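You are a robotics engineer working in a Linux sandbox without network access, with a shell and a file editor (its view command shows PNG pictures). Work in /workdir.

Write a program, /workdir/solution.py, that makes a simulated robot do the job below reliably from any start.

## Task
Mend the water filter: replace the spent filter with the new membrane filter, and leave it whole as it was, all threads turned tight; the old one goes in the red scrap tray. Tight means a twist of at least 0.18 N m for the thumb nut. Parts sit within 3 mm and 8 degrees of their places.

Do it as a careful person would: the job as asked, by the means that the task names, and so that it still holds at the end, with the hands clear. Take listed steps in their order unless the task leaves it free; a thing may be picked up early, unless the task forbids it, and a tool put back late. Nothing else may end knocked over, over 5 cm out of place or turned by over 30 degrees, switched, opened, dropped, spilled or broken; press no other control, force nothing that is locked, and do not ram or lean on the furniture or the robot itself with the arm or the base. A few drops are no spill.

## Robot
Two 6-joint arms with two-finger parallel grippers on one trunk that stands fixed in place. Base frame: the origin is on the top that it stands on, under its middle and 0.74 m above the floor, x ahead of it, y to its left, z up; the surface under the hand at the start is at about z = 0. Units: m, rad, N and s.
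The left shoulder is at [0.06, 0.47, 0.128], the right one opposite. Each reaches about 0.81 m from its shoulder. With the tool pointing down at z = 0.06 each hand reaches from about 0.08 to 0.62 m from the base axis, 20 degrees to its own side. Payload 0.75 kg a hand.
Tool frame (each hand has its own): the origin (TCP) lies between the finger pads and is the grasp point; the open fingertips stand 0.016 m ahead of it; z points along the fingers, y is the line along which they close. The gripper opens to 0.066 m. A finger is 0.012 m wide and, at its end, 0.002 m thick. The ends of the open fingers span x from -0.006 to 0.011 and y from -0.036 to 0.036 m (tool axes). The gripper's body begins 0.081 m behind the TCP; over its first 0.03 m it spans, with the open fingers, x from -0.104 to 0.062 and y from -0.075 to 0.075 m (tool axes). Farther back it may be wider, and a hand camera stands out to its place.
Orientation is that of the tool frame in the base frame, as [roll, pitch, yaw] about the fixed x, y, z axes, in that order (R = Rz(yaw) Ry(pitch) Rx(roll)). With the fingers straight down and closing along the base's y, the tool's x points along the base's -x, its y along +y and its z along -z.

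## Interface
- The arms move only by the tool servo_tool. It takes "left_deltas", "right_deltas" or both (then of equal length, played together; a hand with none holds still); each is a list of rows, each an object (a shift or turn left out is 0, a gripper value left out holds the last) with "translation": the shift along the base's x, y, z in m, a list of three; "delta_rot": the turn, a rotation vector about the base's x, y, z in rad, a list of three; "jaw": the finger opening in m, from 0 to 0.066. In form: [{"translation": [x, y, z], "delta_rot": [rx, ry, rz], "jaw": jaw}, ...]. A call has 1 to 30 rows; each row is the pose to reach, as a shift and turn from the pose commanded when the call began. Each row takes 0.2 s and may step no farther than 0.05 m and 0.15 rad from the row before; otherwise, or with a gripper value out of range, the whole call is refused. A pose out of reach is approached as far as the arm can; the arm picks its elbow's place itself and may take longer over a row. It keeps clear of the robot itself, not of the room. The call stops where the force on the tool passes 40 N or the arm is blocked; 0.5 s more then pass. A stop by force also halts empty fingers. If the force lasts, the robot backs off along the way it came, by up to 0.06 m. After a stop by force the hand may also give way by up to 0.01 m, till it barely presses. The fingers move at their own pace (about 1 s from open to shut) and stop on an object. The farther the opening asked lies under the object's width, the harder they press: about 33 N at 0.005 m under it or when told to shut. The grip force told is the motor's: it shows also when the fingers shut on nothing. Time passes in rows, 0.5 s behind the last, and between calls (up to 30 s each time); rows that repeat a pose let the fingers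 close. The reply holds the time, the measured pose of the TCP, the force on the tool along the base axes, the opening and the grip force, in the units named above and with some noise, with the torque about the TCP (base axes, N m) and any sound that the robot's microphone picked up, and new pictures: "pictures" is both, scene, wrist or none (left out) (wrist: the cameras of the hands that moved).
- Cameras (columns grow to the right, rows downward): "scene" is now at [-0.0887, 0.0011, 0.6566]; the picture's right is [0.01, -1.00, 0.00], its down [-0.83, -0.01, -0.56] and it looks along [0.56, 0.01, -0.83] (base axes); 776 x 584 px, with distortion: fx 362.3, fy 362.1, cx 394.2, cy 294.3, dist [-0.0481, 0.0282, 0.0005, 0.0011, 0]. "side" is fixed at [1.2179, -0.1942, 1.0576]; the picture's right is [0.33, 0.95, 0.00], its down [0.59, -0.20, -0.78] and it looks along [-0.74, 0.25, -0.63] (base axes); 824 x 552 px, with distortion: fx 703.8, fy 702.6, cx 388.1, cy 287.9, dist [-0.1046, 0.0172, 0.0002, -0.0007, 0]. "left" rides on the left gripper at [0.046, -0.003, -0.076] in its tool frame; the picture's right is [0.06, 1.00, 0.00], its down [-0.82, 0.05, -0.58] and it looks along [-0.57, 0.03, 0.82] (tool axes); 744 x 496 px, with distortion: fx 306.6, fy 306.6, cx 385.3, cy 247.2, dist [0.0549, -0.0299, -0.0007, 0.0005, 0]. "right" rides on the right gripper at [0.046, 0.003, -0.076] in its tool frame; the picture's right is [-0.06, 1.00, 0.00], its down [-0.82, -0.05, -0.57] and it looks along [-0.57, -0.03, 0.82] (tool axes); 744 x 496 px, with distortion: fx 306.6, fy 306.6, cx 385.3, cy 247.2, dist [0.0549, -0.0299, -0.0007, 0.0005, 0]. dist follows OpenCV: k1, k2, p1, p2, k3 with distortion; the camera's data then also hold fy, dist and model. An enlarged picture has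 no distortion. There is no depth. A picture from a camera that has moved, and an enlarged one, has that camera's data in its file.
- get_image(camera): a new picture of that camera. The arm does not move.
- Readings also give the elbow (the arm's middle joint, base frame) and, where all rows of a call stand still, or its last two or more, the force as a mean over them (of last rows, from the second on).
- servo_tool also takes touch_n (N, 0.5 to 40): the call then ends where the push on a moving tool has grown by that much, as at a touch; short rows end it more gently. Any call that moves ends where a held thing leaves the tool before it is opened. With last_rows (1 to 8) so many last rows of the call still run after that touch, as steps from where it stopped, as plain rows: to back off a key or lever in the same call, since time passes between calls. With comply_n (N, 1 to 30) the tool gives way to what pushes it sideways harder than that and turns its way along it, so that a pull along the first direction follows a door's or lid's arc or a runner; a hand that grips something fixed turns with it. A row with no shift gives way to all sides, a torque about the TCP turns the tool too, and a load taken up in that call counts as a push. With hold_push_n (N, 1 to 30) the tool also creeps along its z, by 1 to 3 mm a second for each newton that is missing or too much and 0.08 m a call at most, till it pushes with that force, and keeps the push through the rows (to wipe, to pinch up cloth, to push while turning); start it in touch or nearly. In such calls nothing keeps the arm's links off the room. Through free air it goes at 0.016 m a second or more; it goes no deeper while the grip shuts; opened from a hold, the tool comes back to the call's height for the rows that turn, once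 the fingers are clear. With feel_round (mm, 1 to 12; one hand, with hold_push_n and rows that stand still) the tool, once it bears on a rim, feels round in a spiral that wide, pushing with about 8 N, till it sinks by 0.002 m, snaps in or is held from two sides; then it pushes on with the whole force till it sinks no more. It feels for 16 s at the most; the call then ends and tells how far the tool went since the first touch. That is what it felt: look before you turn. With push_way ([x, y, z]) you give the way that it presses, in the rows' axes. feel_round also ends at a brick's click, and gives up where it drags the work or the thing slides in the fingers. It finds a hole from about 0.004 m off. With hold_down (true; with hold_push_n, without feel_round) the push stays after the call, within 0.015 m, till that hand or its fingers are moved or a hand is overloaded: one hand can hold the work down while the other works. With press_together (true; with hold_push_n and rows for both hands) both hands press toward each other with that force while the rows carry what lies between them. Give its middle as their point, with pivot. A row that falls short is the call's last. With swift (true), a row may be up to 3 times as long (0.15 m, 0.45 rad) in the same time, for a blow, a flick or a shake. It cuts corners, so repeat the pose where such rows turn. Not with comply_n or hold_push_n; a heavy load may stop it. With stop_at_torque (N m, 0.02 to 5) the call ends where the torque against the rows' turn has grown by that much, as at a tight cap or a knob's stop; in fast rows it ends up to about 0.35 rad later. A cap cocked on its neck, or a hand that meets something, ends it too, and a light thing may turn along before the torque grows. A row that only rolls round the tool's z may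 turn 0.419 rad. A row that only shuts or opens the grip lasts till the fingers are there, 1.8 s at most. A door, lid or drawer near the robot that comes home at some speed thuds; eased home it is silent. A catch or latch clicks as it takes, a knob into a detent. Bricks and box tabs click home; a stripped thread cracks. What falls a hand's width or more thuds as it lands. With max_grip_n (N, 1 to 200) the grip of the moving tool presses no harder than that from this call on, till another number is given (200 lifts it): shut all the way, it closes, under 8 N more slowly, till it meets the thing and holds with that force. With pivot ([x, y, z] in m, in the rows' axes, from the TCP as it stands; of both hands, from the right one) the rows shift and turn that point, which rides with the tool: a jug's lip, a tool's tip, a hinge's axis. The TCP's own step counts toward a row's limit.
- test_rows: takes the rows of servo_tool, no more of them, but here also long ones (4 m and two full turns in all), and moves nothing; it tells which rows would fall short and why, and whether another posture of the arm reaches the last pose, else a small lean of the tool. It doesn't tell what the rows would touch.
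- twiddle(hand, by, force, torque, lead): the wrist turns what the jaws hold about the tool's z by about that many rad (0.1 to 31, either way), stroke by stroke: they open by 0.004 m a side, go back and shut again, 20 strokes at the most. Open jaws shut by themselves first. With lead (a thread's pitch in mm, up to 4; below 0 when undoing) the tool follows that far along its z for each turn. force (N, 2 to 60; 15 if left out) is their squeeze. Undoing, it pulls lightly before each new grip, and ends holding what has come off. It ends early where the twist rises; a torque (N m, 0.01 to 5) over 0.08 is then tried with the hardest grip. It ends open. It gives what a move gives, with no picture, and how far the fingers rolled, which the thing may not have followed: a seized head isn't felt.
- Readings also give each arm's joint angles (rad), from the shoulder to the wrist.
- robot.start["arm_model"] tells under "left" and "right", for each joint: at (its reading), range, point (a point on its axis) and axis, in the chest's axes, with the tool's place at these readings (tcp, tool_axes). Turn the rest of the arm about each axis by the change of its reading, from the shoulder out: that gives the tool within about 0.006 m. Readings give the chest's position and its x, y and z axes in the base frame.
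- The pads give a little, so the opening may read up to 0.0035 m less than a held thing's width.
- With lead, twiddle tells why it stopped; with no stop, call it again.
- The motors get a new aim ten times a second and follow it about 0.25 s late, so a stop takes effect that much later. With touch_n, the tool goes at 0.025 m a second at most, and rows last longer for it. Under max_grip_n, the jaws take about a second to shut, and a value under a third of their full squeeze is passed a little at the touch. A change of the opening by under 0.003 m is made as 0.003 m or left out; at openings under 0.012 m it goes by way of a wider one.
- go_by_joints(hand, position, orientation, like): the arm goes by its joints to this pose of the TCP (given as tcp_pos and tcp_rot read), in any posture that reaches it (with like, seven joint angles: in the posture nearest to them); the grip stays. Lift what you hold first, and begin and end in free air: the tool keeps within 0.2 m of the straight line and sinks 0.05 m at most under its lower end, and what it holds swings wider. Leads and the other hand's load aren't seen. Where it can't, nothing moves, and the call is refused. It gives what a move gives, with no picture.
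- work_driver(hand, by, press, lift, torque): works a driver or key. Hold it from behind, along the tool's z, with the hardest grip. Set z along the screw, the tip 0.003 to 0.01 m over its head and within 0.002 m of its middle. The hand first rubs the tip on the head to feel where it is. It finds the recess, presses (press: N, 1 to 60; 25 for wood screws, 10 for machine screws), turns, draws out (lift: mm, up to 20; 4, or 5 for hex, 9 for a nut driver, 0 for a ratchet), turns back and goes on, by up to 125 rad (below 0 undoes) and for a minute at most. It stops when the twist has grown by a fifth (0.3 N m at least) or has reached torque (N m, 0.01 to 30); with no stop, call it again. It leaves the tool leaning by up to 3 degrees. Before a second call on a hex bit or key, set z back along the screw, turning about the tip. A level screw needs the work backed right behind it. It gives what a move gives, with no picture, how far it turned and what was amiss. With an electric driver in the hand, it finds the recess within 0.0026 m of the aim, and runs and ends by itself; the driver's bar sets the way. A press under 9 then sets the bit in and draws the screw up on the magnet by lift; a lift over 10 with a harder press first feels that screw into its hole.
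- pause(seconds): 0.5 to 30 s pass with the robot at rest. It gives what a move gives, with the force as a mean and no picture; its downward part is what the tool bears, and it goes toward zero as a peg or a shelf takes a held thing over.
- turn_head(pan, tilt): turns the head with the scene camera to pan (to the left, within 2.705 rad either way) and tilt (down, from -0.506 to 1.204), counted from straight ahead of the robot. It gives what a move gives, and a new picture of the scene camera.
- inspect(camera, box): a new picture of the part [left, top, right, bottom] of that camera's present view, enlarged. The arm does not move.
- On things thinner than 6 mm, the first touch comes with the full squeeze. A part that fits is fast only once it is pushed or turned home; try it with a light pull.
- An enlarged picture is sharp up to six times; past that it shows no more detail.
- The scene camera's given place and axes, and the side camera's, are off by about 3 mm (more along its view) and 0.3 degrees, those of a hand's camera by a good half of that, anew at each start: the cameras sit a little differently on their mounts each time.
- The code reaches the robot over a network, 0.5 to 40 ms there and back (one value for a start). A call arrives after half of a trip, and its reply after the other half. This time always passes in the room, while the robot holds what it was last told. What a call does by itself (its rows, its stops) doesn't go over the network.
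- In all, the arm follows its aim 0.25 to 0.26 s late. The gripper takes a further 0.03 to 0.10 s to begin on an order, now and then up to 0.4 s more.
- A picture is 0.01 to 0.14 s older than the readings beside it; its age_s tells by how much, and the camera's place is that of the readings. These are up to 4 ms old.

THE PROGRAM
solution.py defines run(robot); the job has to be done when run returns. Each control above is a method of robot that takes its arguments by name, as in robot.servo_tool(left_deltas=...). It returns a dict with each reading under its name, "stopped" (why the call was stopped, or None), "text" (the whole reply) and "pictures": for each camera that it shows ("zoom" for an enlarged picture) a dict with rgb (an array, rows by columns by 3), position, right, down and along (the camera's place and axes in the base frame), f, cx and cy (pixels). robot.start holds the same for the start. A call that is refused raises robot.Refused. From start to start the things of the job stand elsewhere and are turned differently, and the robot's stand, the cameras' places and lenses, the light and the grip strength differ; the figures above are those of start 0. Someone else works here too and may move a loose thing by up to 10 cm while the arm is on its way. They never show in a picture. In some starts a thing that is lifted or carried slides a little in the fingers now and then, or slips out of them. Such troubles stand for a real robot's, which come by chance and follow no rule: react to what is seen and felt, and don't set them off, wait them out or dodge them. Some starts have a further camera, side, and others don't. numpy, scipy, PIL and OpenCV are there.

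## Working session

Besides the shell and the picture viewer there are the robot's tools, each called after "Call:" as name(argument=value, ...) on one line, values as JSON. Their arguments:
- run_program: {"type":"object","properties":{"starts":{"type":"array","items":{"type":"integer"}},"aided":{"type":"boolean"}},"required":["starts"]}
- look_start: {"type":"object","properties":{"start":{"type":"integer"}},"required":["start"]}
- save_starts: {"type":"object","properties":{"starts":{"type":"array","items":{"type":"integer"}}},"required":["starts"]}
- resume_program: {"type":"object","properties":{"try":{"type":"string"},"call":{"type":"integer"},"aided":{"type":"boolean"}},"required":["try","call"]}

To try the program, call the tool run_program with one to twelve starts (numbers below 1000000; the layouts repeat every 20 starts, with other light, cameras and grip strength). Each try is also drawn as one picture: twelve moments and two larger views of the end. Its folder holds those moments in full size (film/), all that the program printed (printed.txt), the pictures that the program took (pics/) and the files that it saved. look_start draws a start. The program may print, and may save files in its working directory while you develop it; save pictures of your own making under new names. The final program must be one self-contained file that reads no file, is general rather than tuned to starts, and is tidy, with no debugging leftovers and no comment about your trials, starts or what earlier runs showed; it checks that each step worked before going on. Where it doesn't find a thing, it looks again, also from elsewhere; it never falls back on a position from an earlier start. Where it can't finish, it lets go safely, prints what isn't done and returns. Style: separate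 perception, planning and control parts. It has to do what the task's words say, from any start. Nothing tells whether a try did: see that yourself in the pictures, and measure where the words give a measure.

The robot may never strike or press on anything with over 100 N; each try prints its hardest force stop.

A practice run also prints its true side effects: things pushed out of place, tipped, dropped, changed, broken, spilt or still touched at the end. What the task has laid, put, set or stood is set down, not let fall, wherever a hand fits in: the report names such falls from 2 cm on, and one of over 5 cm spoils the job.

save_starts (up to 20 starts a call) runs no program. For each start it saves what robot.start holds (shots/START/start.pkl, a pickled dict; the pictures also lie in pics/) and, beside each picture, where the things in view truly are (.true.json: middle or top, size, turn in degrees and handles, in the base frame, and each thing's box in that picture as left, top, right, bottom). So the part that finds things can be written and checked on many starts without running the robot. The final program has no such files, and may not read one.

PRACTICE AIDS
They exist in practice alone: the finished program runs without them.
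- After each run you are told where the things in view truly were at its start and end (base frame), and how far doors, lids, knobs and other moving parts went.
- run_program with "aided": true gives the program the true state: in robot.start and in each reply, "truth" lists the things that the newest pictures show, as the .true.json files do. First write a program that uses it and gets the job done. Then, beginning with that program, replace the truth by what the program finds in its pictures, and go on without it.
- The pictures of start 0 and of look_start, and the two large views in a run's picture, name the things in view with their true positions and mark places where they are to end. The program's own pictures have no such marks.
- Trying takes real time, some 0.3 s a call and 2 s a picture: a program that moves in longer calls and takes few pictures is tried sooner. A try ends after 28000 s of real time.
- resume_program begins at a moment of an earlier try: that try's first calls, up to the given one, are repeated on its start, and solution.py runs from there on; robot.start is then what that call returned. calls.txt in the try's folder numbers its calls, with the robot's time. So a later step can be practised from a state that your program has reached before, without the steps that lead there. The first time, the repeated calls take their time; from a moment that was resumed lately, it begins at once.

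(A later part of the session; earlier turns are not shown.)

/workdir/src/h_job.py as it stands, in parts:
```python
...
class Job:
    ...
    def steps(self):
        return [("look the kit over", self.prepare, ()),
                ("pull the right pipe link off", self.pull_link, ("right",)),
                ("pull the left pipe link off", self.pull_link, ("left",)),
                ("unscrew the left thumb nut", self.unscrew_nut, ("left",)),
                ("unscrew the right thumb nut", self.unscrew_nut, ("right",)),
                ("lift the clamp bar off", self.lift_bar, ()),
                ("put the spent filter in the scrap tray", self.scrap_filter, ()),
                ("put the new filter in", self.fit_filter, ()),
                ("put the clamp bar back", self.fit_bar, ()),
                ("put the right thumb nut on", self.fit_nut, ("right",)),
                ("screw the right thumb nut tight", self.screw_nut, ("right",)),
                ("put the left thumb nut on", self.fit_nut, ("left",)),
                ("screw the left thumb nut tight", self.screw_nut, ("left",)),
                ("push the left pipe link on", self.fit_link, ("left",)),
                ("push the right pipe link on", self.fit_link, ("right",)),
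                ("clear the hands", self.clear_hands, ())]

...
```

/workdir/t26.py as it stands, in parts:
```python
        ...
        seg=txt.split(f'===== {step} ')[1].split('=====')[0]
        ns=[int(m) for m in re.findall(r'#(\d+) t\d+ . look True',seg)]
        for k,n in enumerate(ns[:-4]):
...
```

```bash
cd /workdir && for s in 20 21 23 24 25 26 27 28 31 36 37; do echo "--- $s"; sed -n '/===== 8/,/===== 9/p' runs/009_start$s/trace.txt | sed '/PRINT/q' | sed -n '12,$p' | grep -E "settle|MISSED|look" | sed -E 's/corr[^|]*\|//; s/look True//; s/clamp bar//; s/settle.*->/settle ->/' | cut -d' ' -f4- | cut -c1-120 | tail -9; done
```

```text
--- 20
 0.99/265   err[-0.2 0.5 0.4] z197.8 tilt 0.3/0 yaw -0.3/0 0.97/423; hold [0.1 -0.1 0.1][-0.0 -0.0 -0.0]
 0.95/268   err[-0.3 0.8 -0.3] z182.1 tilt 0.3/0 yaw -0.1/0 0.95/412; hold [0.1 -0.1 -0.1][0.1 0.0 -0.1]
settle -> [0.1 1.8 -0.6][0.2 -0.2 0.1]
  MISSED [0.1 -1.9 28.1][-0.7 0.2 -0.1]
 0.97/265   err[0.4 1.1 0.1] z184.5 tilt 1.2/1 yaw -0.2/0 0.94/409; hold [0.1 -0.1 -0.2][0.2 -0.2 -0.0]
settle -> [-0.1 0.2 0.8][-0.3 0.3 0.1]
 0.96/328   err[-0.2 0.7 0.4] z162.8 tilt 5.4/5 yaw -0.5/-1 0.97/406; hold [-0.4 -0.1 -0.2][0.3 -5.1 0.1]
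 1.00/253   err[-0.1 1.0 0.0] z214.5 tilt 6.2/6 yaw -0.5/-1 0.95/434; hold [-0.3 -0.1 -0.2][0.3 -6.0 0.2]
--- 21
 0.89/243   err[-0.9 0.2 0.0] z197.5 tilt 0.4/0 yaw -0.1/0 0.84/380; hold [-0.3 0.2 0.2][-0.4 0.1 -0.1]
 0.84/249   err[-0.2 -0.4 0.5] z178.9 tilt 0.1/0 yaw -0.3/0 0.84/385; hold [-0.3 0.2 0.1][-0.5 0.1 -0.1]
settle -> [0.1 0.9 -0.1][-0.1 -0.2 0.0]
 0.92/470   err[-0.2 -0.1 0.3] z148.7 tilt 0.3/0 yaw -0.2/0 0.96/269; hold [-0.4 0.1 -0.1][-0.4 0.1 -0.1]
 0.92/756   err[-0.4 0.1 -0.1] z148.4 tilt 0.0/0 yaw -0.3/0 0.99/262;
--- 23
 0.97/255   err[0.3 -0.2 -0.1] z198.3 tilt 0.6/1 yaw 1.0/1 0.95/417; hold [-0.0 0.0 0.1][-0.3 -0.1 0.0]
 0.94/261   err[-0.4 0.0 -0.4] z180.1 tilt 0.2/0 yaw 1.2/1 0.89/390; hold [-0.1 -0.0 0.0][-0.2 -0.0 0.0]
settle -> [-0.3 0.1 -0.1][0.1 0.2 -0.1]
  MISSED [0.5 -0.1 27.9][-0.5 0.0 0.1]
 0.94/265   err[0.1 0.6 -0.3] z179.2 tilt 0.6/1 yaw 0.9/1 0.93/410; hold [-0.1 -0.0 -0.0][-0.0 -0.6 0.0]
settle -> [-0.4 0.0 -1.0][-0.1 0.3 0.0]
 0.91/459   err[0.3 0.3 0.3] z148.7 tilt 0.2/0 yaw 1.2/1 0.97/253; hold [-0.1 0.1 -0.5][0.0 -1.2 -0.0]
 0.96/762   err[0.2 0.4 -0.2] z148.3 tilt 0.0/0 yaw 1.2/1 1.00/252;
--- 24
 0.89/236   err[-0.4 0.7 -0.0] z198.4 tilt 0.2/0 yaw 0.3/0 0.88/403; hold [0.2 0.0 0.2][-0.3 -0.0 -0.3]
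 0.83/243   err[-0.9 0.8 0.4] z178.9 tilt 0.7/0 yaw 0.1/0 0.80/365; hold [0.1 0.1 -0.2][-0.2 0.2 -0.2]
settle -> [-0.1 -0.8 1.4][0.3 0.0 -0.1]
  MISSED [0.7 0.1 28.5][-0.5 0.2 0.1]
 0.89/265   err[-0.1 1.0 0.4] z176.8 tilt 0.3/0 yaw -0.0/0 0.78/358; hold [0.0 0.1 -0.2][-0.3 -0.1 -0.2]
settle -> [-0.4 -0.4 -0.5][0.1 -0.2 -0.1]
 0.88/281   err[-0.4 0.2 0.6] z163.1 tilt 5.2/5 yaw -0.4/0 0.83/374; hold [0.0 0.2 -0.4][-0.4 -5.7 -0.0]
 0.94/238   err[-0.5 0.4 0.6] z212.1 tilt 5.7/6 yaw -0.6/-1 0.88/420; hold [-0.1 0.2 -0.2][-0.9 -6.7 -0.0]
--- 25
 0.95/273   err[-0.0 2.0 0.4] z196.8 tilt 0.5/0 yaw -1.4/-1 0.90/409; hold [-0.6 -0.0 0.0][-0.1 0.1 -0.0]
 0.96/277   err[-0.2 0.3 0.3] z188.7 tilt 1.5/2 yaw -1.2/-1 0.86/392; hold [-0.6 -0.0 -0.1][0.2 0.1 0.0]
settle -> [-0.1 -0.4 -3.2][-0.1 0.0 -0.1]
 0.93/275   err[0.2 0.4 0.0] z183.5 tilt 0.2/0 yaw -1.0/-1 0.88/401; hold [-0.6 -0.0 -0.2][0.3 0.2 -0.0]
settle -> [0.4 -0.1 0.5][0.2 -0.0 -0.1]
 0.90/454   err[0.5 0.8 0.4] z148.8 tilt 0.2/0 yaw -1.0/-1 0.94/282; hold [-0.7 -0.1 -0.3][0.4 0.0 -0.1]
 0.92/713   err[-0.4 -0.2 -0.2] z148.2 tilt 0.0/0 yaw -1.1/-1 1.00/228;
--- 26
 0.99/262   err[-0.0 0.2 0.3] z196.8 tilt 0.6/1 yaw -0.2/0 0.90/389; hold [-0.1 0.0 0.3][-0.3 -0.1 -0.1]
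 0.93/276   err[-0.1 0.1 0.1] z177.5 tilt 0.7/1 yaw -0.4/0 0.88/381; hold [-0.1 0.0 0.1][-0.1 -0.0 -0.1]
settle -> [-0.3 0.4 0.1][0.3 0.4 0.1]
 0.94/312   err[0.5 -0.0 0.2] z162.7 tilt 5.2/5 yaw -0.6/-1 0.92/391; hold [-0.5 0.1 -0.3][-0.2 -5.0 0.0]
 0.99/243   err[0.5 0.3 0.5] z214.0 tilt 5.7/6 yaw -0.9/-1 0.93/428; hold [-0.5 0.1 -0.2][-0.2 -5.4 -0.0]
--- 27
 0.97/265   err[-0.6 0.3 -0.1] z196.4 tilt 0.8/1 yaw 0.4/0 0.92/395; hold [-0.2 -0.0 0.1][-0.1 -0.2 0.0]
 0.93/272   err[-0.1 0.8 0.2] z179.6 tilt 0.5/0 yaw 0.2/0 0.89/388; hold [-0.2 -0.1 0.2][0.1 -0.1 -0.0]
settle -> [-0.2 -0.0 0.8][-0.0 0.3 0.0]
 0.90/314   err[-0.1 0.7 0.3] z162.8 tilt 5.3/5 yaw -0.2/0 0.90/371; hold [-0.6 0.1 -0.0][-0.1 -5.7 0.3]
 0.98/246   err[-0.2 0.0 -0.2] z214.3 tilt 5.2/5 yaw 0.2/0 0.86/394; hold [-0.4 0.1 -0.2][-0.1 -5.8 0.3]
--- 28
 0.98/245   err[0.8 -0.2 0.4] z197.9 tilt 0.4/0 yaw 0.4/0 0.91/389; hold [-0.1 0.0 -0.3][-0.2 -0.1 -0.1]
 0.94/258   err[0.4 0.1 0.3] z180.8 tilt 0.3/0 yaw 0.1/0 0.89/381; hold [-0.2 0.1 -0.3][-0.3 -0.1 0.0]
settle -> [1.1 -0.5 4.1][0.4 -0.2 -0.0]
 0.91/455   err[0.1 -0.1 0.3] z148.8 tilt 0.1/0 yaw 0.4/0 0.96/270; hold [-0.2 -0.0 -0.7][-0.2 -0.3 -0.1]
 0.95/734   err[-0.1 -0.1 -0.2] z148.3 tilt 0.0/0 yaw 0.3/0 0.98/217;
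--- 31
 0.97/259   err[-0.4 -0.6 0.5] z199.9 tilt 0.4/0 yaw -0.4/0 0.91/418; hold [0.1 0.1 0.0][-0.3 -0.1 -0.0]
 0.91/283   err[-0.2 -0.0 0.9] z177.4 tilt 0.6/0 yaw -0.4/0 0.83/380; hold [0.0 0.1 -0.1][-0.2 0.0 0.0]
settle -> [0.3 0.3 -1.2][0.2 0.1 -0.0]
 0.93/468   err[-0.1 0.5 0.5] z148.9 tilt 0.2/0 yaw -0.4/0 0.88/236; hold [0.0 0.1 -0.3][0.1 -0.1 0.1]
 0.93/746   err[-0.2 0.0 0.3] z148.7 tilt 0.0/0 yaw -0.7/0 0.94/234;
--- 36
 0.98/248   err[0.4 0.7 0.4] z197.9 tilt 0.3/0 yaw -0.5/0 0.95/410; hold [-0.8 -0.0 0.2][0.0 -0.3 -0.1]
 0.92/261   err[-0.1 0.9 0.1] z175.6 tilt 0.6/1 yaw -0.7/-1 0.93/401; hold [-0.8 -0.0 0.2][0.1 -0.3 -0.2]
settle -> [0.4 0.2 0.8][-0.0 -0.1 -0.1]
 0.93/472   err[0.5 0.3 0.3] z148.7 tilt 0.7/0 yaw -0.4/0 0.96/271; hold [-0.9 0.1 -0.3][-0.0 -0.8 0.0]
 0.95/702   err[0.3 0.9 -0.2] z148.2 tilt 0.0/0 yaw -0.5/0 0.99/209;
--- 37
 0.97/254   err[0.9 -0.3 -0.1] z198.3 tilt 0.3/1 yaw -0.5/0 0.91/393; hold [-0.1 0.0 -0.1][-0.4 -0.2 -0.0]
 0.92/272   err[0.3 -0.7 0.1] z177.5 tilt 0.4/1 yaw -0.4/0 0.86/373; hold [-0.1 0.1 -0.2][-0.4 -0.1 0.1]
settle -> [-0.6 0.4 -1.3][-0.0 0.2 0.0]
 0.94/317   err[-0.0 0.5 0.2] z162.7 tilt 5.3/5 yaw -0.6/0 0.90/378; hold [-0.6 0.1 -0.3][-0.5 -5.4 0.1]
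 0.98/247   err[0.6 -0.5 0.5] z214.9 tilt 5.5/5 yaw -0.6/0 0.91/420; hold [-0.4 0.1 -0.4][-0.3 -5.5 0.1]
```

```bash
cd /workdir && ls && wc -l src/*.py && cat build.sh && ls runs | tail -20
```

```text
__pycache__
ba.py
build.sh
ck
dev.py
kin0.py
mock.py
mont.py
pics
plot.py
relook.py
runs
shots
solution.py
src
src_old
src_v1
start0
t1.py
t10.py
t11.py
t12.py
t13.py
t14.py
t15.py
t16.py
t17.py
t18.py
t19.py
t2.py
t20.py
t21.py
t22.py
t23.py
t24.py
t25.py
t26.py
t27.py
t28.py
t3.py
t4.py
t5.py
t6.py
t7.py
t8.py
t9.py
v
   247 src/a_geom.py
   121 src/b_kit.py
   297 src/c_vision.py
   271 src/d_scene.py
   336 src/e_arm.py
   173 src/f_plan.py
   305 src/g_hand.py
   302 src/h_job.py
    11 src/i_run.py
    13 src/x_exp.py
   101 src/z_dev.py
  2177 total
#!/bin/bash
# build.sh dev [until] | final
cd /workdir/src; cat a_geom.py b_kit.py c_vision.py d_scene.py e_arm.py f_plan.py g_hand.py h_job.py > ../solution.py
if [ "$1" = dev ]; then cat z_dev.py $3 >> ../solution.py; printf "def run(robot): dev_run(robot,${2:-99})\n" >> ../solution.py; else cat i_run.py >> ../solution.py; fi
python3 -m py_compile ../solution.py
008_start0
008_start1
008_start11
008_start16
008_start2
008_start4
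008_start5
008_start8
009_start20
009_start21
009_start22
009_start23
009_start24
009_start25
009_start26
009_start27
009_start28
009_start31
009_start36
009_start37
```

```bash
cd /workdir && cat src/a_geom.py src/b_kit.py
```

```text
import collections
import copy
import itertools

import cv2
import numpy as np
from scipy.optimize import linear_sum_assignment
from scipy.spatial import ConvexHull
from scipy.spatial.transform import Rotation

# ======================================================================================
# Geometry: poses are 4 x 4 matrices, lengths are metres, angles radians
# ======================================================================================

MM = 0.001
DEG = np.pi / 180
EX, EY, EZ = np.eye(3)


def turn(vector):
    return cv2.Rodrigues(np.asarray(vector, float).reshape(3, 1))[0]


def turn_vector(matrix):
    return Rotation.from_matrix(matrix).as_rotvec()


def pose(position=(0, 0, 0), rotation=None):
    result = np.eye(4)
    result[:3, 3] = position
    if rotation is not None:
        result[:3, :3] = rotation
    return result


def inverse(p):
    return pose(-p[:3, :3].T @ p[:3, 3], p[:3, :3].T)


def tidied(p):
    """The pose with rounding errors taken out of its rotation."""
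    rotation = p[:3, :3]
    return pose(p[:3, 3], rotation @ (3 * np.eye(3) - rotation.T @ rotation) / 2)


def apply(p, points):
    return np.asarray(points, float) @ p[:3, :3].T + p[:3, 3]


def shifted(p, shift):
    return pose(p[:3, 3] + shift, p[:3, :3])


def nudged(p, step):
    """The pose after a shift (step[:3]) and a turn about its origin (step[3:]), in outer axes."""
    return pose(p[:3, 3] + step[:3], turn(step[3:]) @ p[:3, :3])


def difference(goal, p):
    """The step for which nudged(p, step) is the goal."""
    return np.r_[goal[:3, 3] - p[:3, 3], turn_vector(goal[:3, :3] @ p[:3, :3].T)]


def norm(vectors):
    return np.sqrt(np.sum(np.square(vectors), axis=-1))


def unit(vectors):
    return vectors / np.maximum(norm(vectors), 1e-12)[..., None]


def angle_between(a, b):
    return float(np.arccos(np.clip(unit(a) @ unit(b), -1, 1)))


def wrapped(angle):
    return (angle + np.pi) % (2 * np.pi) - np.pi


def yaw_of(p):
    return float(np.arctan2(p[1, 0] - p[0, 1], p[0, 0] + p[1, 1]))


def upright(position, yaw=0.0):
    return pose(position, turn(EZ * yaw))


def raised(p, height):
    return shifted(p, EZ * height)


def grid(*axes):
    return np.stack(np.meshgrid(*axes), -1).reshape(-1, len(axes))


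# ======================================================================================
# Solids: they give points along their edges, can be hit by rays, and tell their distance
# ======================================================================================

EDGE_STEP = 1.0 * MM


def line_samples(a, b):
    count = max(2, int(norm(b - a) / EDGE_STEP))
    along = (np.arange(count) + 0.5)[:, None] / count
    return a + along * (b - a), np.tile((b - a) / count, (count, 1))


def join_samples(samples):
    if not samples:
        return np.zeros((0, 3)), np.zeros((0, 3))
    return np.vstack([s[0] for s in samples]), np.vstack([s[1] for s in samples])


class Hull:
    """The convex hull of some corners. Without 'traced' it only hides what is behind it."""

    label = None

    def __init__(self, corners, material, traced=True):
        self.corners = np.array(corners, float)
        self.material = material
        hull = ConvexHull(self.corners)
        self.faces = hull.simplices
        self.planes = np.unique(np.round(hull.equations, 8), axis=0)
        self.middle = (self.corners.min(0) + self.corners.max(0)) / 2
        self.radius = norm(self.corners - self.middle).max()
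        creases = set()
        for face, others in enumerate(hull.neighbors if traced else []):
            for other in others:
                if hull.equations[face, :3] @ hull.equations[other, :3] < 0.999:
                    creases.add(tuple(sorted(set(hull.simplices[face]) & set(hull.simplices[other]))))
        self.creases = join_samples([line_samples(*self.corners[list(c)]) for c in sorted(creases)])

    def edges(self, eye):
        return self.creases

    def hit(self, eye, rays):
        slope = self.planes[:, :3] @ rays.T
        gap = -(self.planes[:, :3] @ eye + self.planes[:, 3])[:, None]
        reach = gap / np.where(np.abs(slope) < 1e-12, 1e-12, slope)
        enter = np.where(slope < 0, reach, -np.inf).max(0)
        leave = np.where(slope >= 0, reach, np.inf).min(0)
        return np.where((enter < leave) & (enter > 0), enter, np.inf)

    def distance(self, points):
        return (points @ self.planes[:, :3].T + self.planes[:, 3]).max(-1)

    def skin(self, step=0.01):
        """Points on the surface, about a step apart."""
        points = []
        for a, b, c in self.corners[self.faces]:
            count = int(np.ceil(max(norm(a - b), norm(b - c), norm(c - a)) / step))
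            u, v = grid(*[np.linspace(0, 1, count + 1)] * 2).T
            points.append((a + np.outer(u, b - a) + np.outer(v, c - a))[u + v < 1.001])
        points = np.vstack(points)
        return np.vstack([self.corners, points[np.unique(np.round(points / step), axis=0, return_index=True)[1]]])


def block(size_x, size_y, low, high, material, at=(0, 0), traced=True):
    corners = [(at[0] + sx * size_x / 2, at[1] + sy * size_y / 2, z)
               for sx in (-1, 1) for sy in (-1, 1) for z in (low, high)]
    return Hull(corners, material, traced)


class Round:
    """A solid of revolution about the z axis of its frame, given by (radius, height) pairs.
    Between the two heights of 'label' it may have any colour."""

    def __init__(self, profile, material, frame=None, traced=True, label=None):
        self.profile = np.array(profile, float)
        self.material, self.label = material, label
        self.frame = np.eye(4) if frame is None else frame
        self.back = inverse(self.frame)
        self.traced = traced
        low, high = self.profile[0, 1], self.profile[-1, 1]
        self.middle = apply(self.frame, [0, 0, (low + high) / 2])
        self.radius = np.hypot(self.profile[:, 0].max(), (high - low) / 2)
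        self.bands = [(r0, z0, z1, (r1 - r0) / (z1 - z0))
                      for (r0, z0), (r1, z1) in zip(self.profile, self.profile[1:]) if z1 > z0]
        rims = []
        for radius, z in self.profile if traced else []:
            count = max(40, int(2 * np.pi * radius / EDGE_STEP))
            angles = np.arange(count) * 2 * np.pi / count
            cos, sin = radius * np.cos(angles), radius * np.sin(angles)
            rims.append((np.c_[cos, sin, np.full(count, z)], np.c_[-sin, cos, 0 * cos] * 2 * np.pi / count))
        self.rims = join_samples(rims)

    def edges(self, eye):
        x, y, z = apply(self.back, eye)
        samples = [self.rims]
        for r0, z0, z1, slope in self.bands if self.traced else []:
            ratio = (r0 + slope * (z - z0)) / max(np.hypot(x, y), 1e-9)
            for side in (-1, 1) if abs(ratio) < 1 else ():
                angle = np.arctan2(y, x) + side * np.arccos(ratio)
                out = np.array([np.cos(angle), np.sin(angle), 0])
                samples.append(line_samples(r0 * out + z0 * EZ, (r0 + slope * (z1 - z0)) * out + z1 * EZ))
        points, steps = join_samples(samples)
        return apply(self.frame, points), steps @ self.frame[:3, :3].T

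    def hit(self, eye, rays):
        ex, ey, ez = apply(self.back, eye)
        dx, dy, dz = (rays @ self.frame[:3, :3]).T
        dz = np.where(np.abs(dz) < 1e-9, 1e-9, dz)
        best = np.full(len(rays), np.inf)
        for r0, z0, z1, slope in self.bands:
            level = r0 + slope * (ez - z0)
            a = dx * dx + dy * dy - (slope * dz) ** 2
            a = np.where(np.abs(a) < 1e-12, 1e-12, a)
            b = ex * dx + ey * dy - level * slope * dz
            square = b * b - a * (ex * ex + ey * ey - level * level)
            reach = (-b - np.sqrt(np.maximum(square, 0))) / a
            z = ez + reach * dz
            best = np.where((square > 0) & (z >= z0) & (z <= z1) & (reach > 0) & (reach < best), reach, best)
            for z, radius in ((z0, r0), (z1, r0 + slope * (z1 - z0))):
                reach = (z - ez) / dz
                inside = (ex + reach * dx) ** 2 + (ey + reach * dy) ** 2 <= radius * radius
                best = np.where(inside & (reach > 0) & (reach < best), reach, best)
        return best

    def distance(self, points):
        x, y, z = apply(self.back, points).T
        aside = np.hypot(x, y) - self.profile[:, 0].max()
        beyond = np.maximum(self.profile[0, 1] - z, z - self.profile[-1, 1])
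        return np.where((aside > 0) & (beyond > 0), np.hypot(aside, beyond), np.maximum(aside, beyond))

    def skin(self, step=0.01):
        radius, low, high = self.profile[:, 0].max(), self.profile[0, 1], self.profile[-1, 1]
        angle, z = grid(np.arange(12) * np.pi / 6, np.linspace(low, high, 2 + int((high - low) / step))).T
        return apply(self.frame, np.c_[radius * np.cos(angle), radius * np.sin(angle), z])


class Body:
    """Solids that move as one."""

    def __init__(self, name, solids, place=None):
        self.name = name
        self.solids = solids
        self.place = np.eye(4) if place is None else place

    def distance(self, points):
        local = apply(inverse(self.place), points)
        return np.min([solid.distance(local) for solid in self.solids], axis=0)

    def skin(self, step=0.01):
        return np.vstack([solid.skin(step) for solid in self.solids])

# ======================================================================================
# The kit and the fingers: what they look like. The rack's frame has its y along the row
# of filters and z = 0 on the table; a part's frame is at the middle of its underside
# ======================================================================================

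# name: redness, blueness, their spreads, least and greatest brightness (see colour_features)
MATERIALS = {
    "unknown": (0.0, 0.0, 9.0, 9.0, 0.0, 9.0),
    "hidden": (0.0, 0.0, 9.0, 9.0, 0.0, 9.0),
    "table": (0.04, -0.10, 0.09, 0.14, 4.7, 5.6),
    "mat": (-0.23, 0.25, 0.12, 0.12, 4.0, 5.25),
    "base": (-0.10, 0.05, 0.08, 0.08, 4.1, 5.2),
    "steel": (0.0, 0.03, 0.09, 0.09, 4.2, 5.6),
    "screw": (0.0, 0.0, 0.10, 0.11, 3.8, 5.6),
    "black": (0.0, 0.02, 0.14, 0.14, 2.5, 4.3),
    "white": (0.0, -0.01, 0.07, 0.08, 5.1, 5.6),
    "seal": (-0.6, 0.5, 0.35, 0.25, 4.5, 5.5),
    "blue": (-0.6, 0.5, 0.35, 0.25, 4.4, 5.5),
    "green": (-0.75, -0.45, 0.35, 0.2, 4.1, 5.3),
    "brown": (0.45, -0.55, 0.18, 0.3, 3.9, 5.2),
    "stained": (0.09, -0.07, 0.09, 0.10, 4.4, 5.5),
    "yellow": (0.13, -0.95, 0.12, 0.42, 4.7, 5.6),
    "cork": (0.35, -0.45, 0.16, 0.22, 4.3, 5.4),
    "red": (1.05, -0.05, 0.35, 0.18, 4.3, 5.5),
}
MATERIAL = {name: number for number, name in enumerate(MATERIALS)}
MATERIAL_TABLE = np.array(list(MATERIALS.values()), np.float32)
SPENT, FRESH = "brown", "yellow"
FITTED_COLOURS = ("white", "blue", SPENT, "green")

MAT_SIZE, MAT_TOP = np.array([0.3058, 0.6756]), 0.009
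RING_Y, RING_RADIUS, RING_TOP = -0.2602, 0.030, 0.0227
PITCH, STUD_Y, STUD_TOP, BASE_TOP = 0.063, 0.150, 0.176, 0.0422
FOOT_Z, FILTER_RADIUS, FILTER_SHOULDER, FILTER_HEIGHT, NIPPLE_RADIUS = 0.023, 0.024, 0.125, 0.149, 0.008
LABEL_HEIGHTS, LABEL_HALF_ANGLE = (0.040, 0.100), 79 * DEG
BAR_Z, BAR_SIZE = 0.1482, (0.0371, 0.3355, 0.009)
NUT_Z, NUT_RADIUS, NUT_HEIGHT, THREAD_Z, THREAD_LEAD = 0.1572, 0.0147, 0.017, 0.165, 0.00125
LINK_Z, PIPE_Z, PIPE_RADIUS = 0.158, 0.0256, 0.0075
TRAY_SIZE, TRAY_FLOOR = (0.1996, 0.104, 0.035), 0.004
SLOT_YS = PITCH * np.array([1.5, 0.5, -0.5, -1.5])


def board_solids():
    return [block(*MAT_SIZE + 0.08, -0.01, 0, "table", traced=False),
            block(*MAT_SIZE + 0.004, 0, MAT_TOP - 0.0002, "table", traced=False),
            block(*MAT_SIZE, MAT_TOP - 0.0002, MAT_TOP, "mat"),
            Round([(RING_RADIUS, MAT_TOP), (RING_RADIUS, RING_TOP)], "cork", pose((0, RING_Y, 0)))]


def rack_solids():
    solids = [block(0.0913, 0.3438, MAT_TOP, 0.0112, "steel"),
              block(0.083, 0.335, 0.0112, BASE_TOP, "base", traced=False)]
    return solids + [Round([(0.007, BASE_TOP), (0.007, BAR_Z)], "steel", pose((0, y, 0))) for y in (-STUD_Y, STUD_Y)]


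def stud_solids():
    length = STUD_TOP - BAR_Z
    return [Round([(0.004, 0), (0.004, length - MM), (0.003, length)], "screw")]


def filter_solids(colour):
    radius, top, nipple = FILTER_RADIUS, FILTER_SHOULDER, NIPPLE_RADIUS
    return [Round([(radius - 0.0042, 0), (radius, 0.0042), (radius, BASE_TOP - FOOT_Z), (radius, top - 0.0042),
                   (radius - 0.0042, top)], colour, label=LABEL_HEIGHTS),
            Round([(nipple, top), (nipple, FILTER_HEIGHT - 0.0027), (nipple - 0.0015, FILTER_HEIGHT)],
                  "stained" if colour == SPENT else "white")]


def bar_solids():
    top = BAR_SIZE[2]
    holes = [(y, 0.0092) for y in SLOT_YS] + [(-STUD_Y, 0.0052), (STUD_Y, 0.0052)]
    return [block(*BAR_SIZE[:2], 0, top, "steel")] + [
        Round([(radius, top), (radius, top + 0.0001)], "unknown", pose((0, y, 0))) for y, radius in holes]


def nut_solids():
    return [Round([(0.0070, 0), (0.0070, 0.003)], "black", traced=False),
            Round([(0.0135, 0.003), (NUT_RADIUS, 0.0055), (NUT_RADIUS, 0.0160), (0.0139, NUT_HEIGHT)], "black")]


def link_solids():
    solids = [Round([(PIPE_RADIUS, -PITCH / 2), (PIPE_RADIUS, PITCH / 2)], "white",
                    pose((0, 0, PIPE_Z), turn(EX * np.pi / 2)))]
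    for y in (-PITCH / 2, PITCH / 2):
        solids.append(Round([(0.0125, 0.0046), (0.0125, 0.031), (0.0097, 0.034)], "white", pose((0, y, 0))))
        solids.append(Round([(0.01245, 0), (0.01245, 0.0046)], "seal", pose((0, y, 0))))
    return solids


def tray_solids():
    length, width, height = TRAY_SIZE
    return [Hull([(sx * (length / 2 - a - taper), sy * (width / 2 - b - taper), z) for sx in (-1, 1) for sy in (-1, 1)
                  for a, b in ((0.006, 0), (0, 0.006)) for z, taper in ((0, 0.002), (height, 0))], "red")]


BLADE = np.array([(8.7, 0.2, 16.7), (-1.4, -0.1, 15.95), (-22.3, 5.65, -42.2), (15.6, 17.7, -19.9)]) * MM


def on_both_fingers(corners, opening, material, traced=False):
    return [Hull((corners + (0, opening / 2, 0)) * (1, side, 1), material, traced) for side in (-1, 1)]


def finger_solids(opening, traced=False):
    """The fingers as the hand's camera sees them, in the tool's frame; only the blades have a known outline."""
    back = np.array([(8, 3, 9), (-1, 2, 10), (19, 7, -27), (19, 60, -27), (24, 7, -81), (24, 60, -81),
                     (-24, 7, -42), (-30, 7, -81), (-30, 60, -81)]) * MM
    return (on_both_fingers(BLADE, opening, "black" if traced else "hidden", traced)
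            + on_both_fingers(back[2:] if traced else back, opening, "hidden"))


def finger_bulk(opening):
    """The room that the fingers need."""
    corners = np.vstack([BLADE, grid([-0.030, 0.024], [0, 0.042], [-0.081]), grid([-0.003, 0.010], [0.003], [0.016])])
    return on_both_fingers(corners, opening, "hidden")


def gripper_solids():
    """The gripper's body and its camera, in the tool's frame."""
    return [block(0.166, 0.150, -0.20, -0.081, "hidden", (-0.021, 0), False),
            block(0.055, 0.050, -0.10, -0.064, "hidden", (0.055, 0), False)]
```

```bash
cd /workdir && cat src/c_vision.py
```

```text
# ======================================================================================
# Perception: pictures, and fitting the solids' outlines to them
# ======================================================================================

class View:
    """A picture with its lens. Points and rays are in the camera's frame."""

    def __init__(self, picture):
        self.rgb = np.ascontiguousarray(picture["rgb"]).astype(np.float32)
        self.size = np.array(self.rgb.shape[1::-1])
        self.focal = np.array([picture["f"], picture.get("fy") or picture["f"]], float)
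        self.centre = np.array([picture["cx"], picture["cy"]], float) - 0.5
        self.bend = np.array(picture["dist"], float) if picture.get("dist") is not None else np.zeros(5)
        axes = np.array([picture["right"], picture["down"], picture["along"]], float).T
        self.told = pose(picture["position"], Rotation.from_matrix(axes).as_matrix())
        self.place = self.told.copy()

    def distorted(self, flat):
        k1, k2, p1, p2, k3 = self.bend
        x, y = flat[..., 0], flat[..., 1]
        r2 = np.minimum(x * x + y * y, 2.6)
        radial = 1 + r2 * (k1 + r2 * (k2 + r2 * k3))
        return np.stack([x * radial + 2 * p1 * x * y + p2 * (r2 + 2 * x * x),
                         y * radial + p1 * (r2 + 2 * y * y) + 2 * p2 * x * y], axis=-1)

    def project(self, points):
        flat = points[..., :2] / np.maximum(points[..., 2:], 1e-4)
        return self.distorted(flat) * self.focal + self.centre

    def rays(self, pixels):
        bent = (np.asarray(pixels, float) - self.centre) / self.focal
        flat = bent
        for _ in range(6 if self.bend.any() else 0):
            flat = flat + bent - self.distorted(flat)
        return unit(np.concatenate([flat, np.ones_like(flat[..., :1])], axis=-1))

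    def pixels_of(self, world_points):
        return self.project(apply(inverse(self.place), world_points))

    def point_at(self, pixel, height):
        ray = self.rays(pixel) @ self.place[:3, :3].T
        return self.place[:3, 3] + ray * ((height - self.place[2, 3]) / ray[..., 2:])

    def contains(self, pixels, margin=3):
        return np.all((pixels > margin) & (pixels < self.size - 1 - margin), axis=-1)

    def colours(self, pixels):
        count = pixels.size // 2
        sheet = np.resize(np.asarray(pixels, np.float32), (count // 512 + 1, 512, 2))
        found = cv2.remap(self.rgb, sheet, None, cv2.INTER_LINEAR, borderMode=cv2.BORDER_REPLICATE)
        return found.reshape(-1, 3)[:count].reshape(pixels.shape[:-1] + (3,))


def colour_features(rgb):
    """Redness, blueness and brightness, all on a log scale."""
    logs = np.log(np.asarray(rgb, np.float32) + 12)
    return np.stack([logs[..., 0] - logs[..., 1], logs[..., 2] - logs[..., 1], logs.max(-1)], axis=-1)


def likeness(features, material):
    """From 0 to 1: how well colours suit a material (an index, or one index for each colour)."""
    red, blue, red_spread, blue_spread, darkest, brightest = np.moveaxis(MATERIAL_TABLE[material], -1, 0)
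    outside = np.maximum(np.maximum(darkest - features[..., 2], features[..., 2] - brightest), 0)
    return np.exp(-0.5 * (((features[..., 0] - red) / red_spread) ** 2
                          + ((features[..., 1] - blue) / blue_spread) ** 2 + (outside / 0.18) ** 2))


def cast(view, bodies, rays):
    """For each ray: the distance to the first solid, its material and the number of its body."""
    depth = np.full(len(rays), np.inf)
    material = np.full(len(rays), MATERIAL["unknown"])
    owner = np.full(len(rays), -1)
    for number, body in enumerate(bodies):
        camera = inverse(body.place) @ view.place
        eye, local = camera[:3, 3], rays @ camera[:3, :3].T
        for solid in body.solids:
            offset = solid.middle - eye
            near = np.flatnonzero(offset @ offset - np.maximum(local @ offset, 0) ** 2 <= solid.radius ** 2)
            if len(near):
                reach = solid.hit(eye, local[near])
                closer = reach < depth[near]
                near = near[closer]
                depth[near], material[near], owner[near] = reach[closer], MATERIAL[solid.material], number
                if solid.label:
                    height = eye[2] + depth[near] * local[near, 2]
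                    material[near[(height > solid.label[0]) & (height < solid.label[1])]] = MATERIAL["unknown"]
    return depth, material, owner


class Outline:
    """The points of the bodies' edges (or of 'only' some) that a view shows between two materials."""

    def __init__(self, view, bodies, spacing=4.0, only=None):
        points, steps, owners, solids = [], [], [], []
        for number, body in enumerate(bodies):
            eye = apply(inverse(body.place), view.place[:3, 3])
            for index, solid in enumerate(body.solids if only is None or body in only else []):
                local, step = solid.edges(eye)
                points.append(local)
                steps.append(step)
                owners.append(np.full(len(local), number))
                solids.append(np.full(len(local), index))
        self.view, self.bodies = view, bodies
        self.points, self.owner, self.solid = np.vstack(points), np.concatenate(owners), np.concatenate(solids)
        seen = self.in_camera()
        pixels = view.project(seen)
        along = view.project(self.in_camera(self.points + np.vstack(steps))) - pixels
        length = norm(along) * (view.contains(pixels) & (seen[:, 2] > 0.4 * norm(seen)))
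        keep = np.flatnonzero(np.diff(np.floor(np.cumsum(length) / spacing), prepend=0) > 0)
        normal = unit(along[keep]) @ np.array([[0, 1], [-1, 0]])
        probes = pixels[keep, None] + normal[:, None] * np.array([-2.4, -0.6, 0, 0.6, 2.4])[:, None]
        depth, material, _ = (a.reshape(-1, 5) for a in cast(view, bodies, view.rays(probes.reshape(-1, 2))))
        clear = ((depth[:, 2] > norm(seen[keep]) - 0.6 * MM) & (material[:, 1] != material[:, 3])
                 & (material[:, 0] == material[:, 1]) & (material[:, 3] == material[:, 4])
                 & np.all(material != MATERIAL["hidden"], axis=1))
        self.index = keep = keep[clear]
        self.points, self.owner, self.solid = self.points[keep], self.owner[keep], self.solid[keep]
        self.pixels, self.normal, self.sides = pixels[keep], normal[clear], material[clear][:, [0, 4]]

    def in_camera(self, points=None):
        points = self.points if points is None else points
        frames = np.array([inverse(self.view.place) @ body.place for body in self.bodies])[self.owner]
        return np.einsum("nij,nj->ni", frames[:, :3, :3], points) + frames[:, :3, 3]

    def offsets(self):
        """How far each point has moved along its normal since the outline was made, in pixels."""
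        return np.sum((self.view.project(self.in_camera()) - self.pixels) * self.normal, axis=1)

    def search(self, reach, keep=3):
        """Finds the likeliest steps of colour across each edge, within so many pixels."""
        pad = 5
        half = int(2 * reach) + pad
        across = np.arange(-half, half + 1) * 0.5
        line = self.pixels[:, None] + self.normal[:, None] * across[:, None]
        aside = self.normal[:, None, ::-1] * (1, -1)
        profile = sum(self.view.colours(line + k * aside) for k in (-1, 0, 1)) / 3
        slope = norm(profile[:, pad + 1:-pad + 3] + profile[:, pad:-pad + 2]
                     - profile[:, pad - 2:-pad] - profile[:, pad - 3:-pad - 1]) / 2
        before, middle, after = slope[:, :-2], slope[:, 1:-1], slope[:, 2:]
        features = colour_features(profile)
        suits = (np.sqrt(likeness(features[:, 1:-2 * pad + 1], self.sides[:, :1]) + 0.002)
                 * np.sqrt(likeness(features[:, 2 * pad - 1:-1], self.sides[:, 1:]) + 0.002))
        score = suits * middle ** 2 / (middle ** 2 + 18 ** 2)
        score *= (middle >= before) & (middle > after) & self.view.contains(line[:, pad:-pad], 1)
        where = across[pad:-pad] + 0.25 * (before - after) / np.minimum(before - 2 * middle + after, -1e-6)
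        best = np.argsort(-score, axis=1)[:, :keep]
        self.found, self.score = np.take_along_axis(where, best, 1), np.take_along_axis(score, best, 1)

    def match(self, blur):
        """For each point the miss to its likeliest step, in pixels, and how sure that is (0 to 1)."""
        miss = self.found - self.offsets()[:, None]
        weight = self.score / (1 + (miss / (2 * blur)) ** 2) ** 2
        best = np.argmax(weight, axis=1)[:, None]
        return np.take_along_axis(miss, best, 1)[:, 0], np.take_along_axis(weight, best, 1)[:, 0]

    def gradients(self):
        """The points in the world, and the change of their offsets with a shift of them."""
        seen = self.in_camera()
        base = self.view.project(seen)
        slopes = [np.sum((self.view.project(seen + 1e-5 * axis) - base) * self.normal, axis=1) / 1e-5
                  for axis in np.eye(3)]
        return apply(self.view.place, seen), np.array(slopes).T @ self.view.place[:3, :3].T


class Freedom:
    """Views and bodies that may move as one, about a frame, by about 'spread' along and about its axes."""

    def __init__(self, members, frame, spread):
        self.members = members
        self.frame = frame.copy()
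        self.spread = np.array(spread, float)
        self.moved = np.zeros(6)
        self.doubt = self.spread.copy()

    def move(self, step):
        after = tidied(self.frame @ pose(step[:3], turn(step[3:])))
        for member in self.members:
            member.place = tidied(after @ inverse(self.frame) @ member.place)
        self.frame = after
        self.moved += step

    def columns(self, outline, points, slopes):
        sign = np.array([body in self.members for body in outline.bodies], float)[outline.owner]
        sign -= outline.view in self.members
        axes = self.frame[:3, :3]
        return sign[:, None] * np.c_[slopes @ axes, np.cross(points - self.frame[:3, 3], slopes) @ axes]


def sweep(view, bodies, freedom, reach, only=None):
    """Tries many steps within a freedom's spread at once, and makes the one that meets most edges."""
    outline = Outline(view, bodies, 4.0, only)
    if len(outline.points):
        outline.search(reach, keep=4)
        steps = np.random.default_rng(0).normal(size=(1500, 6)) * freedom.spread * np.linspace(0, 1.3, 1500)[:, None]
        offsets = steps @ freedom.columns(outline, *outline.gradients()).T
        met = outline.score / (1 + ((outline.found - offsets[..., None]) / (1 + reach / 12)) ** 2)
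        freedom.move(steps[np.argmax(met.max(axis=2).sum(axis=1))])


def fit(sights, freedoms, reaches=(12, 4), only=None):
    """Moves the freedoms till the outlines lie on the edges of the pictures; sights are (view, bodies)."""
    spread = np.concatenate([freedom.spread for freedom in freedoms])
    outlines = []
    for reach in reaches:
        outlines = [Outline(view, bodies, 4.0 if reach < 6 else 6.0, only) for view, bodies in sights]
        outlines = [outline for outline in outlines if len(outline.points)]
        for outline in outlines:
            outline.search(reach)
        for blur in np.geomspace(reach / 2, max(reach / 10, 0.4), 6):
            moved = np.concatenate([freedom.moved for freedom in freedoms])
            matrix, pull = np.eye(len(spread)), -moved / np.maximum(spread, 1e-12)
            for outline in outlines:
                miss, weight = outline.match(blur)
                points, slopes = outline.gradients()
                rows = np.hstack([freedom.columns(outline, points, slopes) for freedom in freedoms]) * spread
                weighted = rows.T * weight / (3 * blur) ** 2
                matrix += weighted @ rows
                pull += weighted @ miss
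            cover = np.linalg.inv(matrix)
            step, doubt = cover @ pull * spread, np.sqrt(np.diag(cover)) * spread
            for number, freedom in enumerate(freedoms):
                freedom.move(step[6 * number:6 * number + 6])
                freedom.doubt = doubt[6 * number:6 * number + 6]
    return outlines


def agreement(outlines, bodies):
    """The share of the bodies' outline that lies on fitting edges, and the number of such points."""
    hits = [np.zeros(0, bool)]
    for outline in outlines:
        miss, weight = outline.match(0.8)
        mine = np.array([body in bodies for body in outline.bodies])[outline.owner]
        hits.append(((np.abs(miss) < 1.2) & (weight > 0.1))[mine])
    hits = np.concatenate(hits)
    return (float(hits.mean()) if len(hits) else 0.0), int(hits.sum())


def coarse_turn(view, bodies, reach):
    """Turns the view, by up to so many radians, till the colours lie where the bodies put them."""
    grid = np.stack(np.meshgrid(np.arange(6, view.size[0], 12.0), np.arange(6, view.size[1], 12.0)), -1)
    rays = view.rays(grid.reshape(-1, 2))
    _, material, _ = cast(view, bodies, rays)
    known = material > MATERIAL["hidden"]
    rays, material = rays[known], material[known]
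    small = cv2.resize(view.rgb, None, fx=0.25, fy=0.25, interpolation=cv2.INTER_AREA)
    features = colour_features(small)
    maps = np.array([likeness(features, m) for m in range(len(MATERIALS))])
    maps = (maps + 0.03) / (maps.mean(axis=(1, 2), keepdims=True) + 0.03)
    maps = np.log(maps) * (likeness(features, MATERIAL["black"]) < 0.5)
    maps = np.pad(maps, ((0, 0), (1, 1), (1, 1)))
    best, span = np.zeros(3), reach
    while span > 0.25 * DEG:
        steps = np.linspace(-span, span, 7)
        trials = best + np.stack(np.meshgrid(steps, steps, steps), -1).reshape(-1, 3)
        cells = view.project(rays @ Rotation.from_rotvec(trials).as_matrix()) / 4 + 1.125
        columns = np.clip(cells[..., 0].astype(int), 0, maps.shape[2] - 1)
        rows = np.clip(cells[..., 1].astype(int), 0, maps.shape[1] - 1)
        best, span = trials[np.argmax(maps[material, rows, columns].sum(axis=1))], span * 0.4
    view.place = view.place @ pose(rotation=turn(best))


class Evidence:
    """Where a picture shows a material that the known bodies do not account for."""

    CELL = 3

    def __init__(self, view, bodies, material):
        small = cv2.resize(view.rgb, tuple(view.size // self.CELL), interpolation=cv2.INTER_AREA)
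        self.view, self.scale = view, view.size / small.shape[1::-1]
        cells = grid(np.arange(small.shape[1]), np.arange(small.shape[0]))
        depth, known, _ = cast(view, bodies, view.rays((cells + 0.5) * self.scale - 0.5))
        self.depth, known = depth.reshape(small.shape[:2]), known.reshape(small.shape[:2])
        features = colour_features(small)
        self.wanted = np.minimum(3 * likeness(features, MATERIAL[material]), 1)
        self.odds = self.wanted - likeness(features, known) * (known > MATERIAL["hidden"]) * self.wanted

    def score(self, points, normals, size):
        """How well sets of surface points (the last two axes) lie in a patch of that material, about so large."""
        facing = np.sum((self.view.place[:3, 3] - points) * normals, axis=-1) > 0
        seen = apply(inverse(self.view.place), points)
        pixels = self.view.project(seen)
        window = int(3 * size / np.median(norm(seen)) * self.view.focal[0] / self.CELL) + 3
        odds = self.odds - 0.7 * cv2.blur(self.wanted, (window, window))
        column, row = np.moveaxis(np.clip(pixels / self.scale, 0, np.array(odds.shape[::-1]) - 1).astype(int), -1, 0)
        shown = self.view.contains(pixels) & (seen[..., 2] > 0) & (self.depth[row, column] > norm(seen) - 8 * MM)
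        return np.sum(odds[row, column] * shown * facing, axis=-1) / (1 + np.sum(facing, axis=-1))


def shown_colours(view, bodies, points):
    """The colour features at points of the bodies' surfaces, and which of them the view shows."""
    seen = apply(inverse(view.place), points)
    pixels = view.project(seen)
    shown = view.contains(pixels) & (seen[:, 2] > 0) & (cast(view, bodies, unit(seen))[0] > norm(seen) - 2 * MM)
    return colour_features(view.colours(pixels)), shown
```

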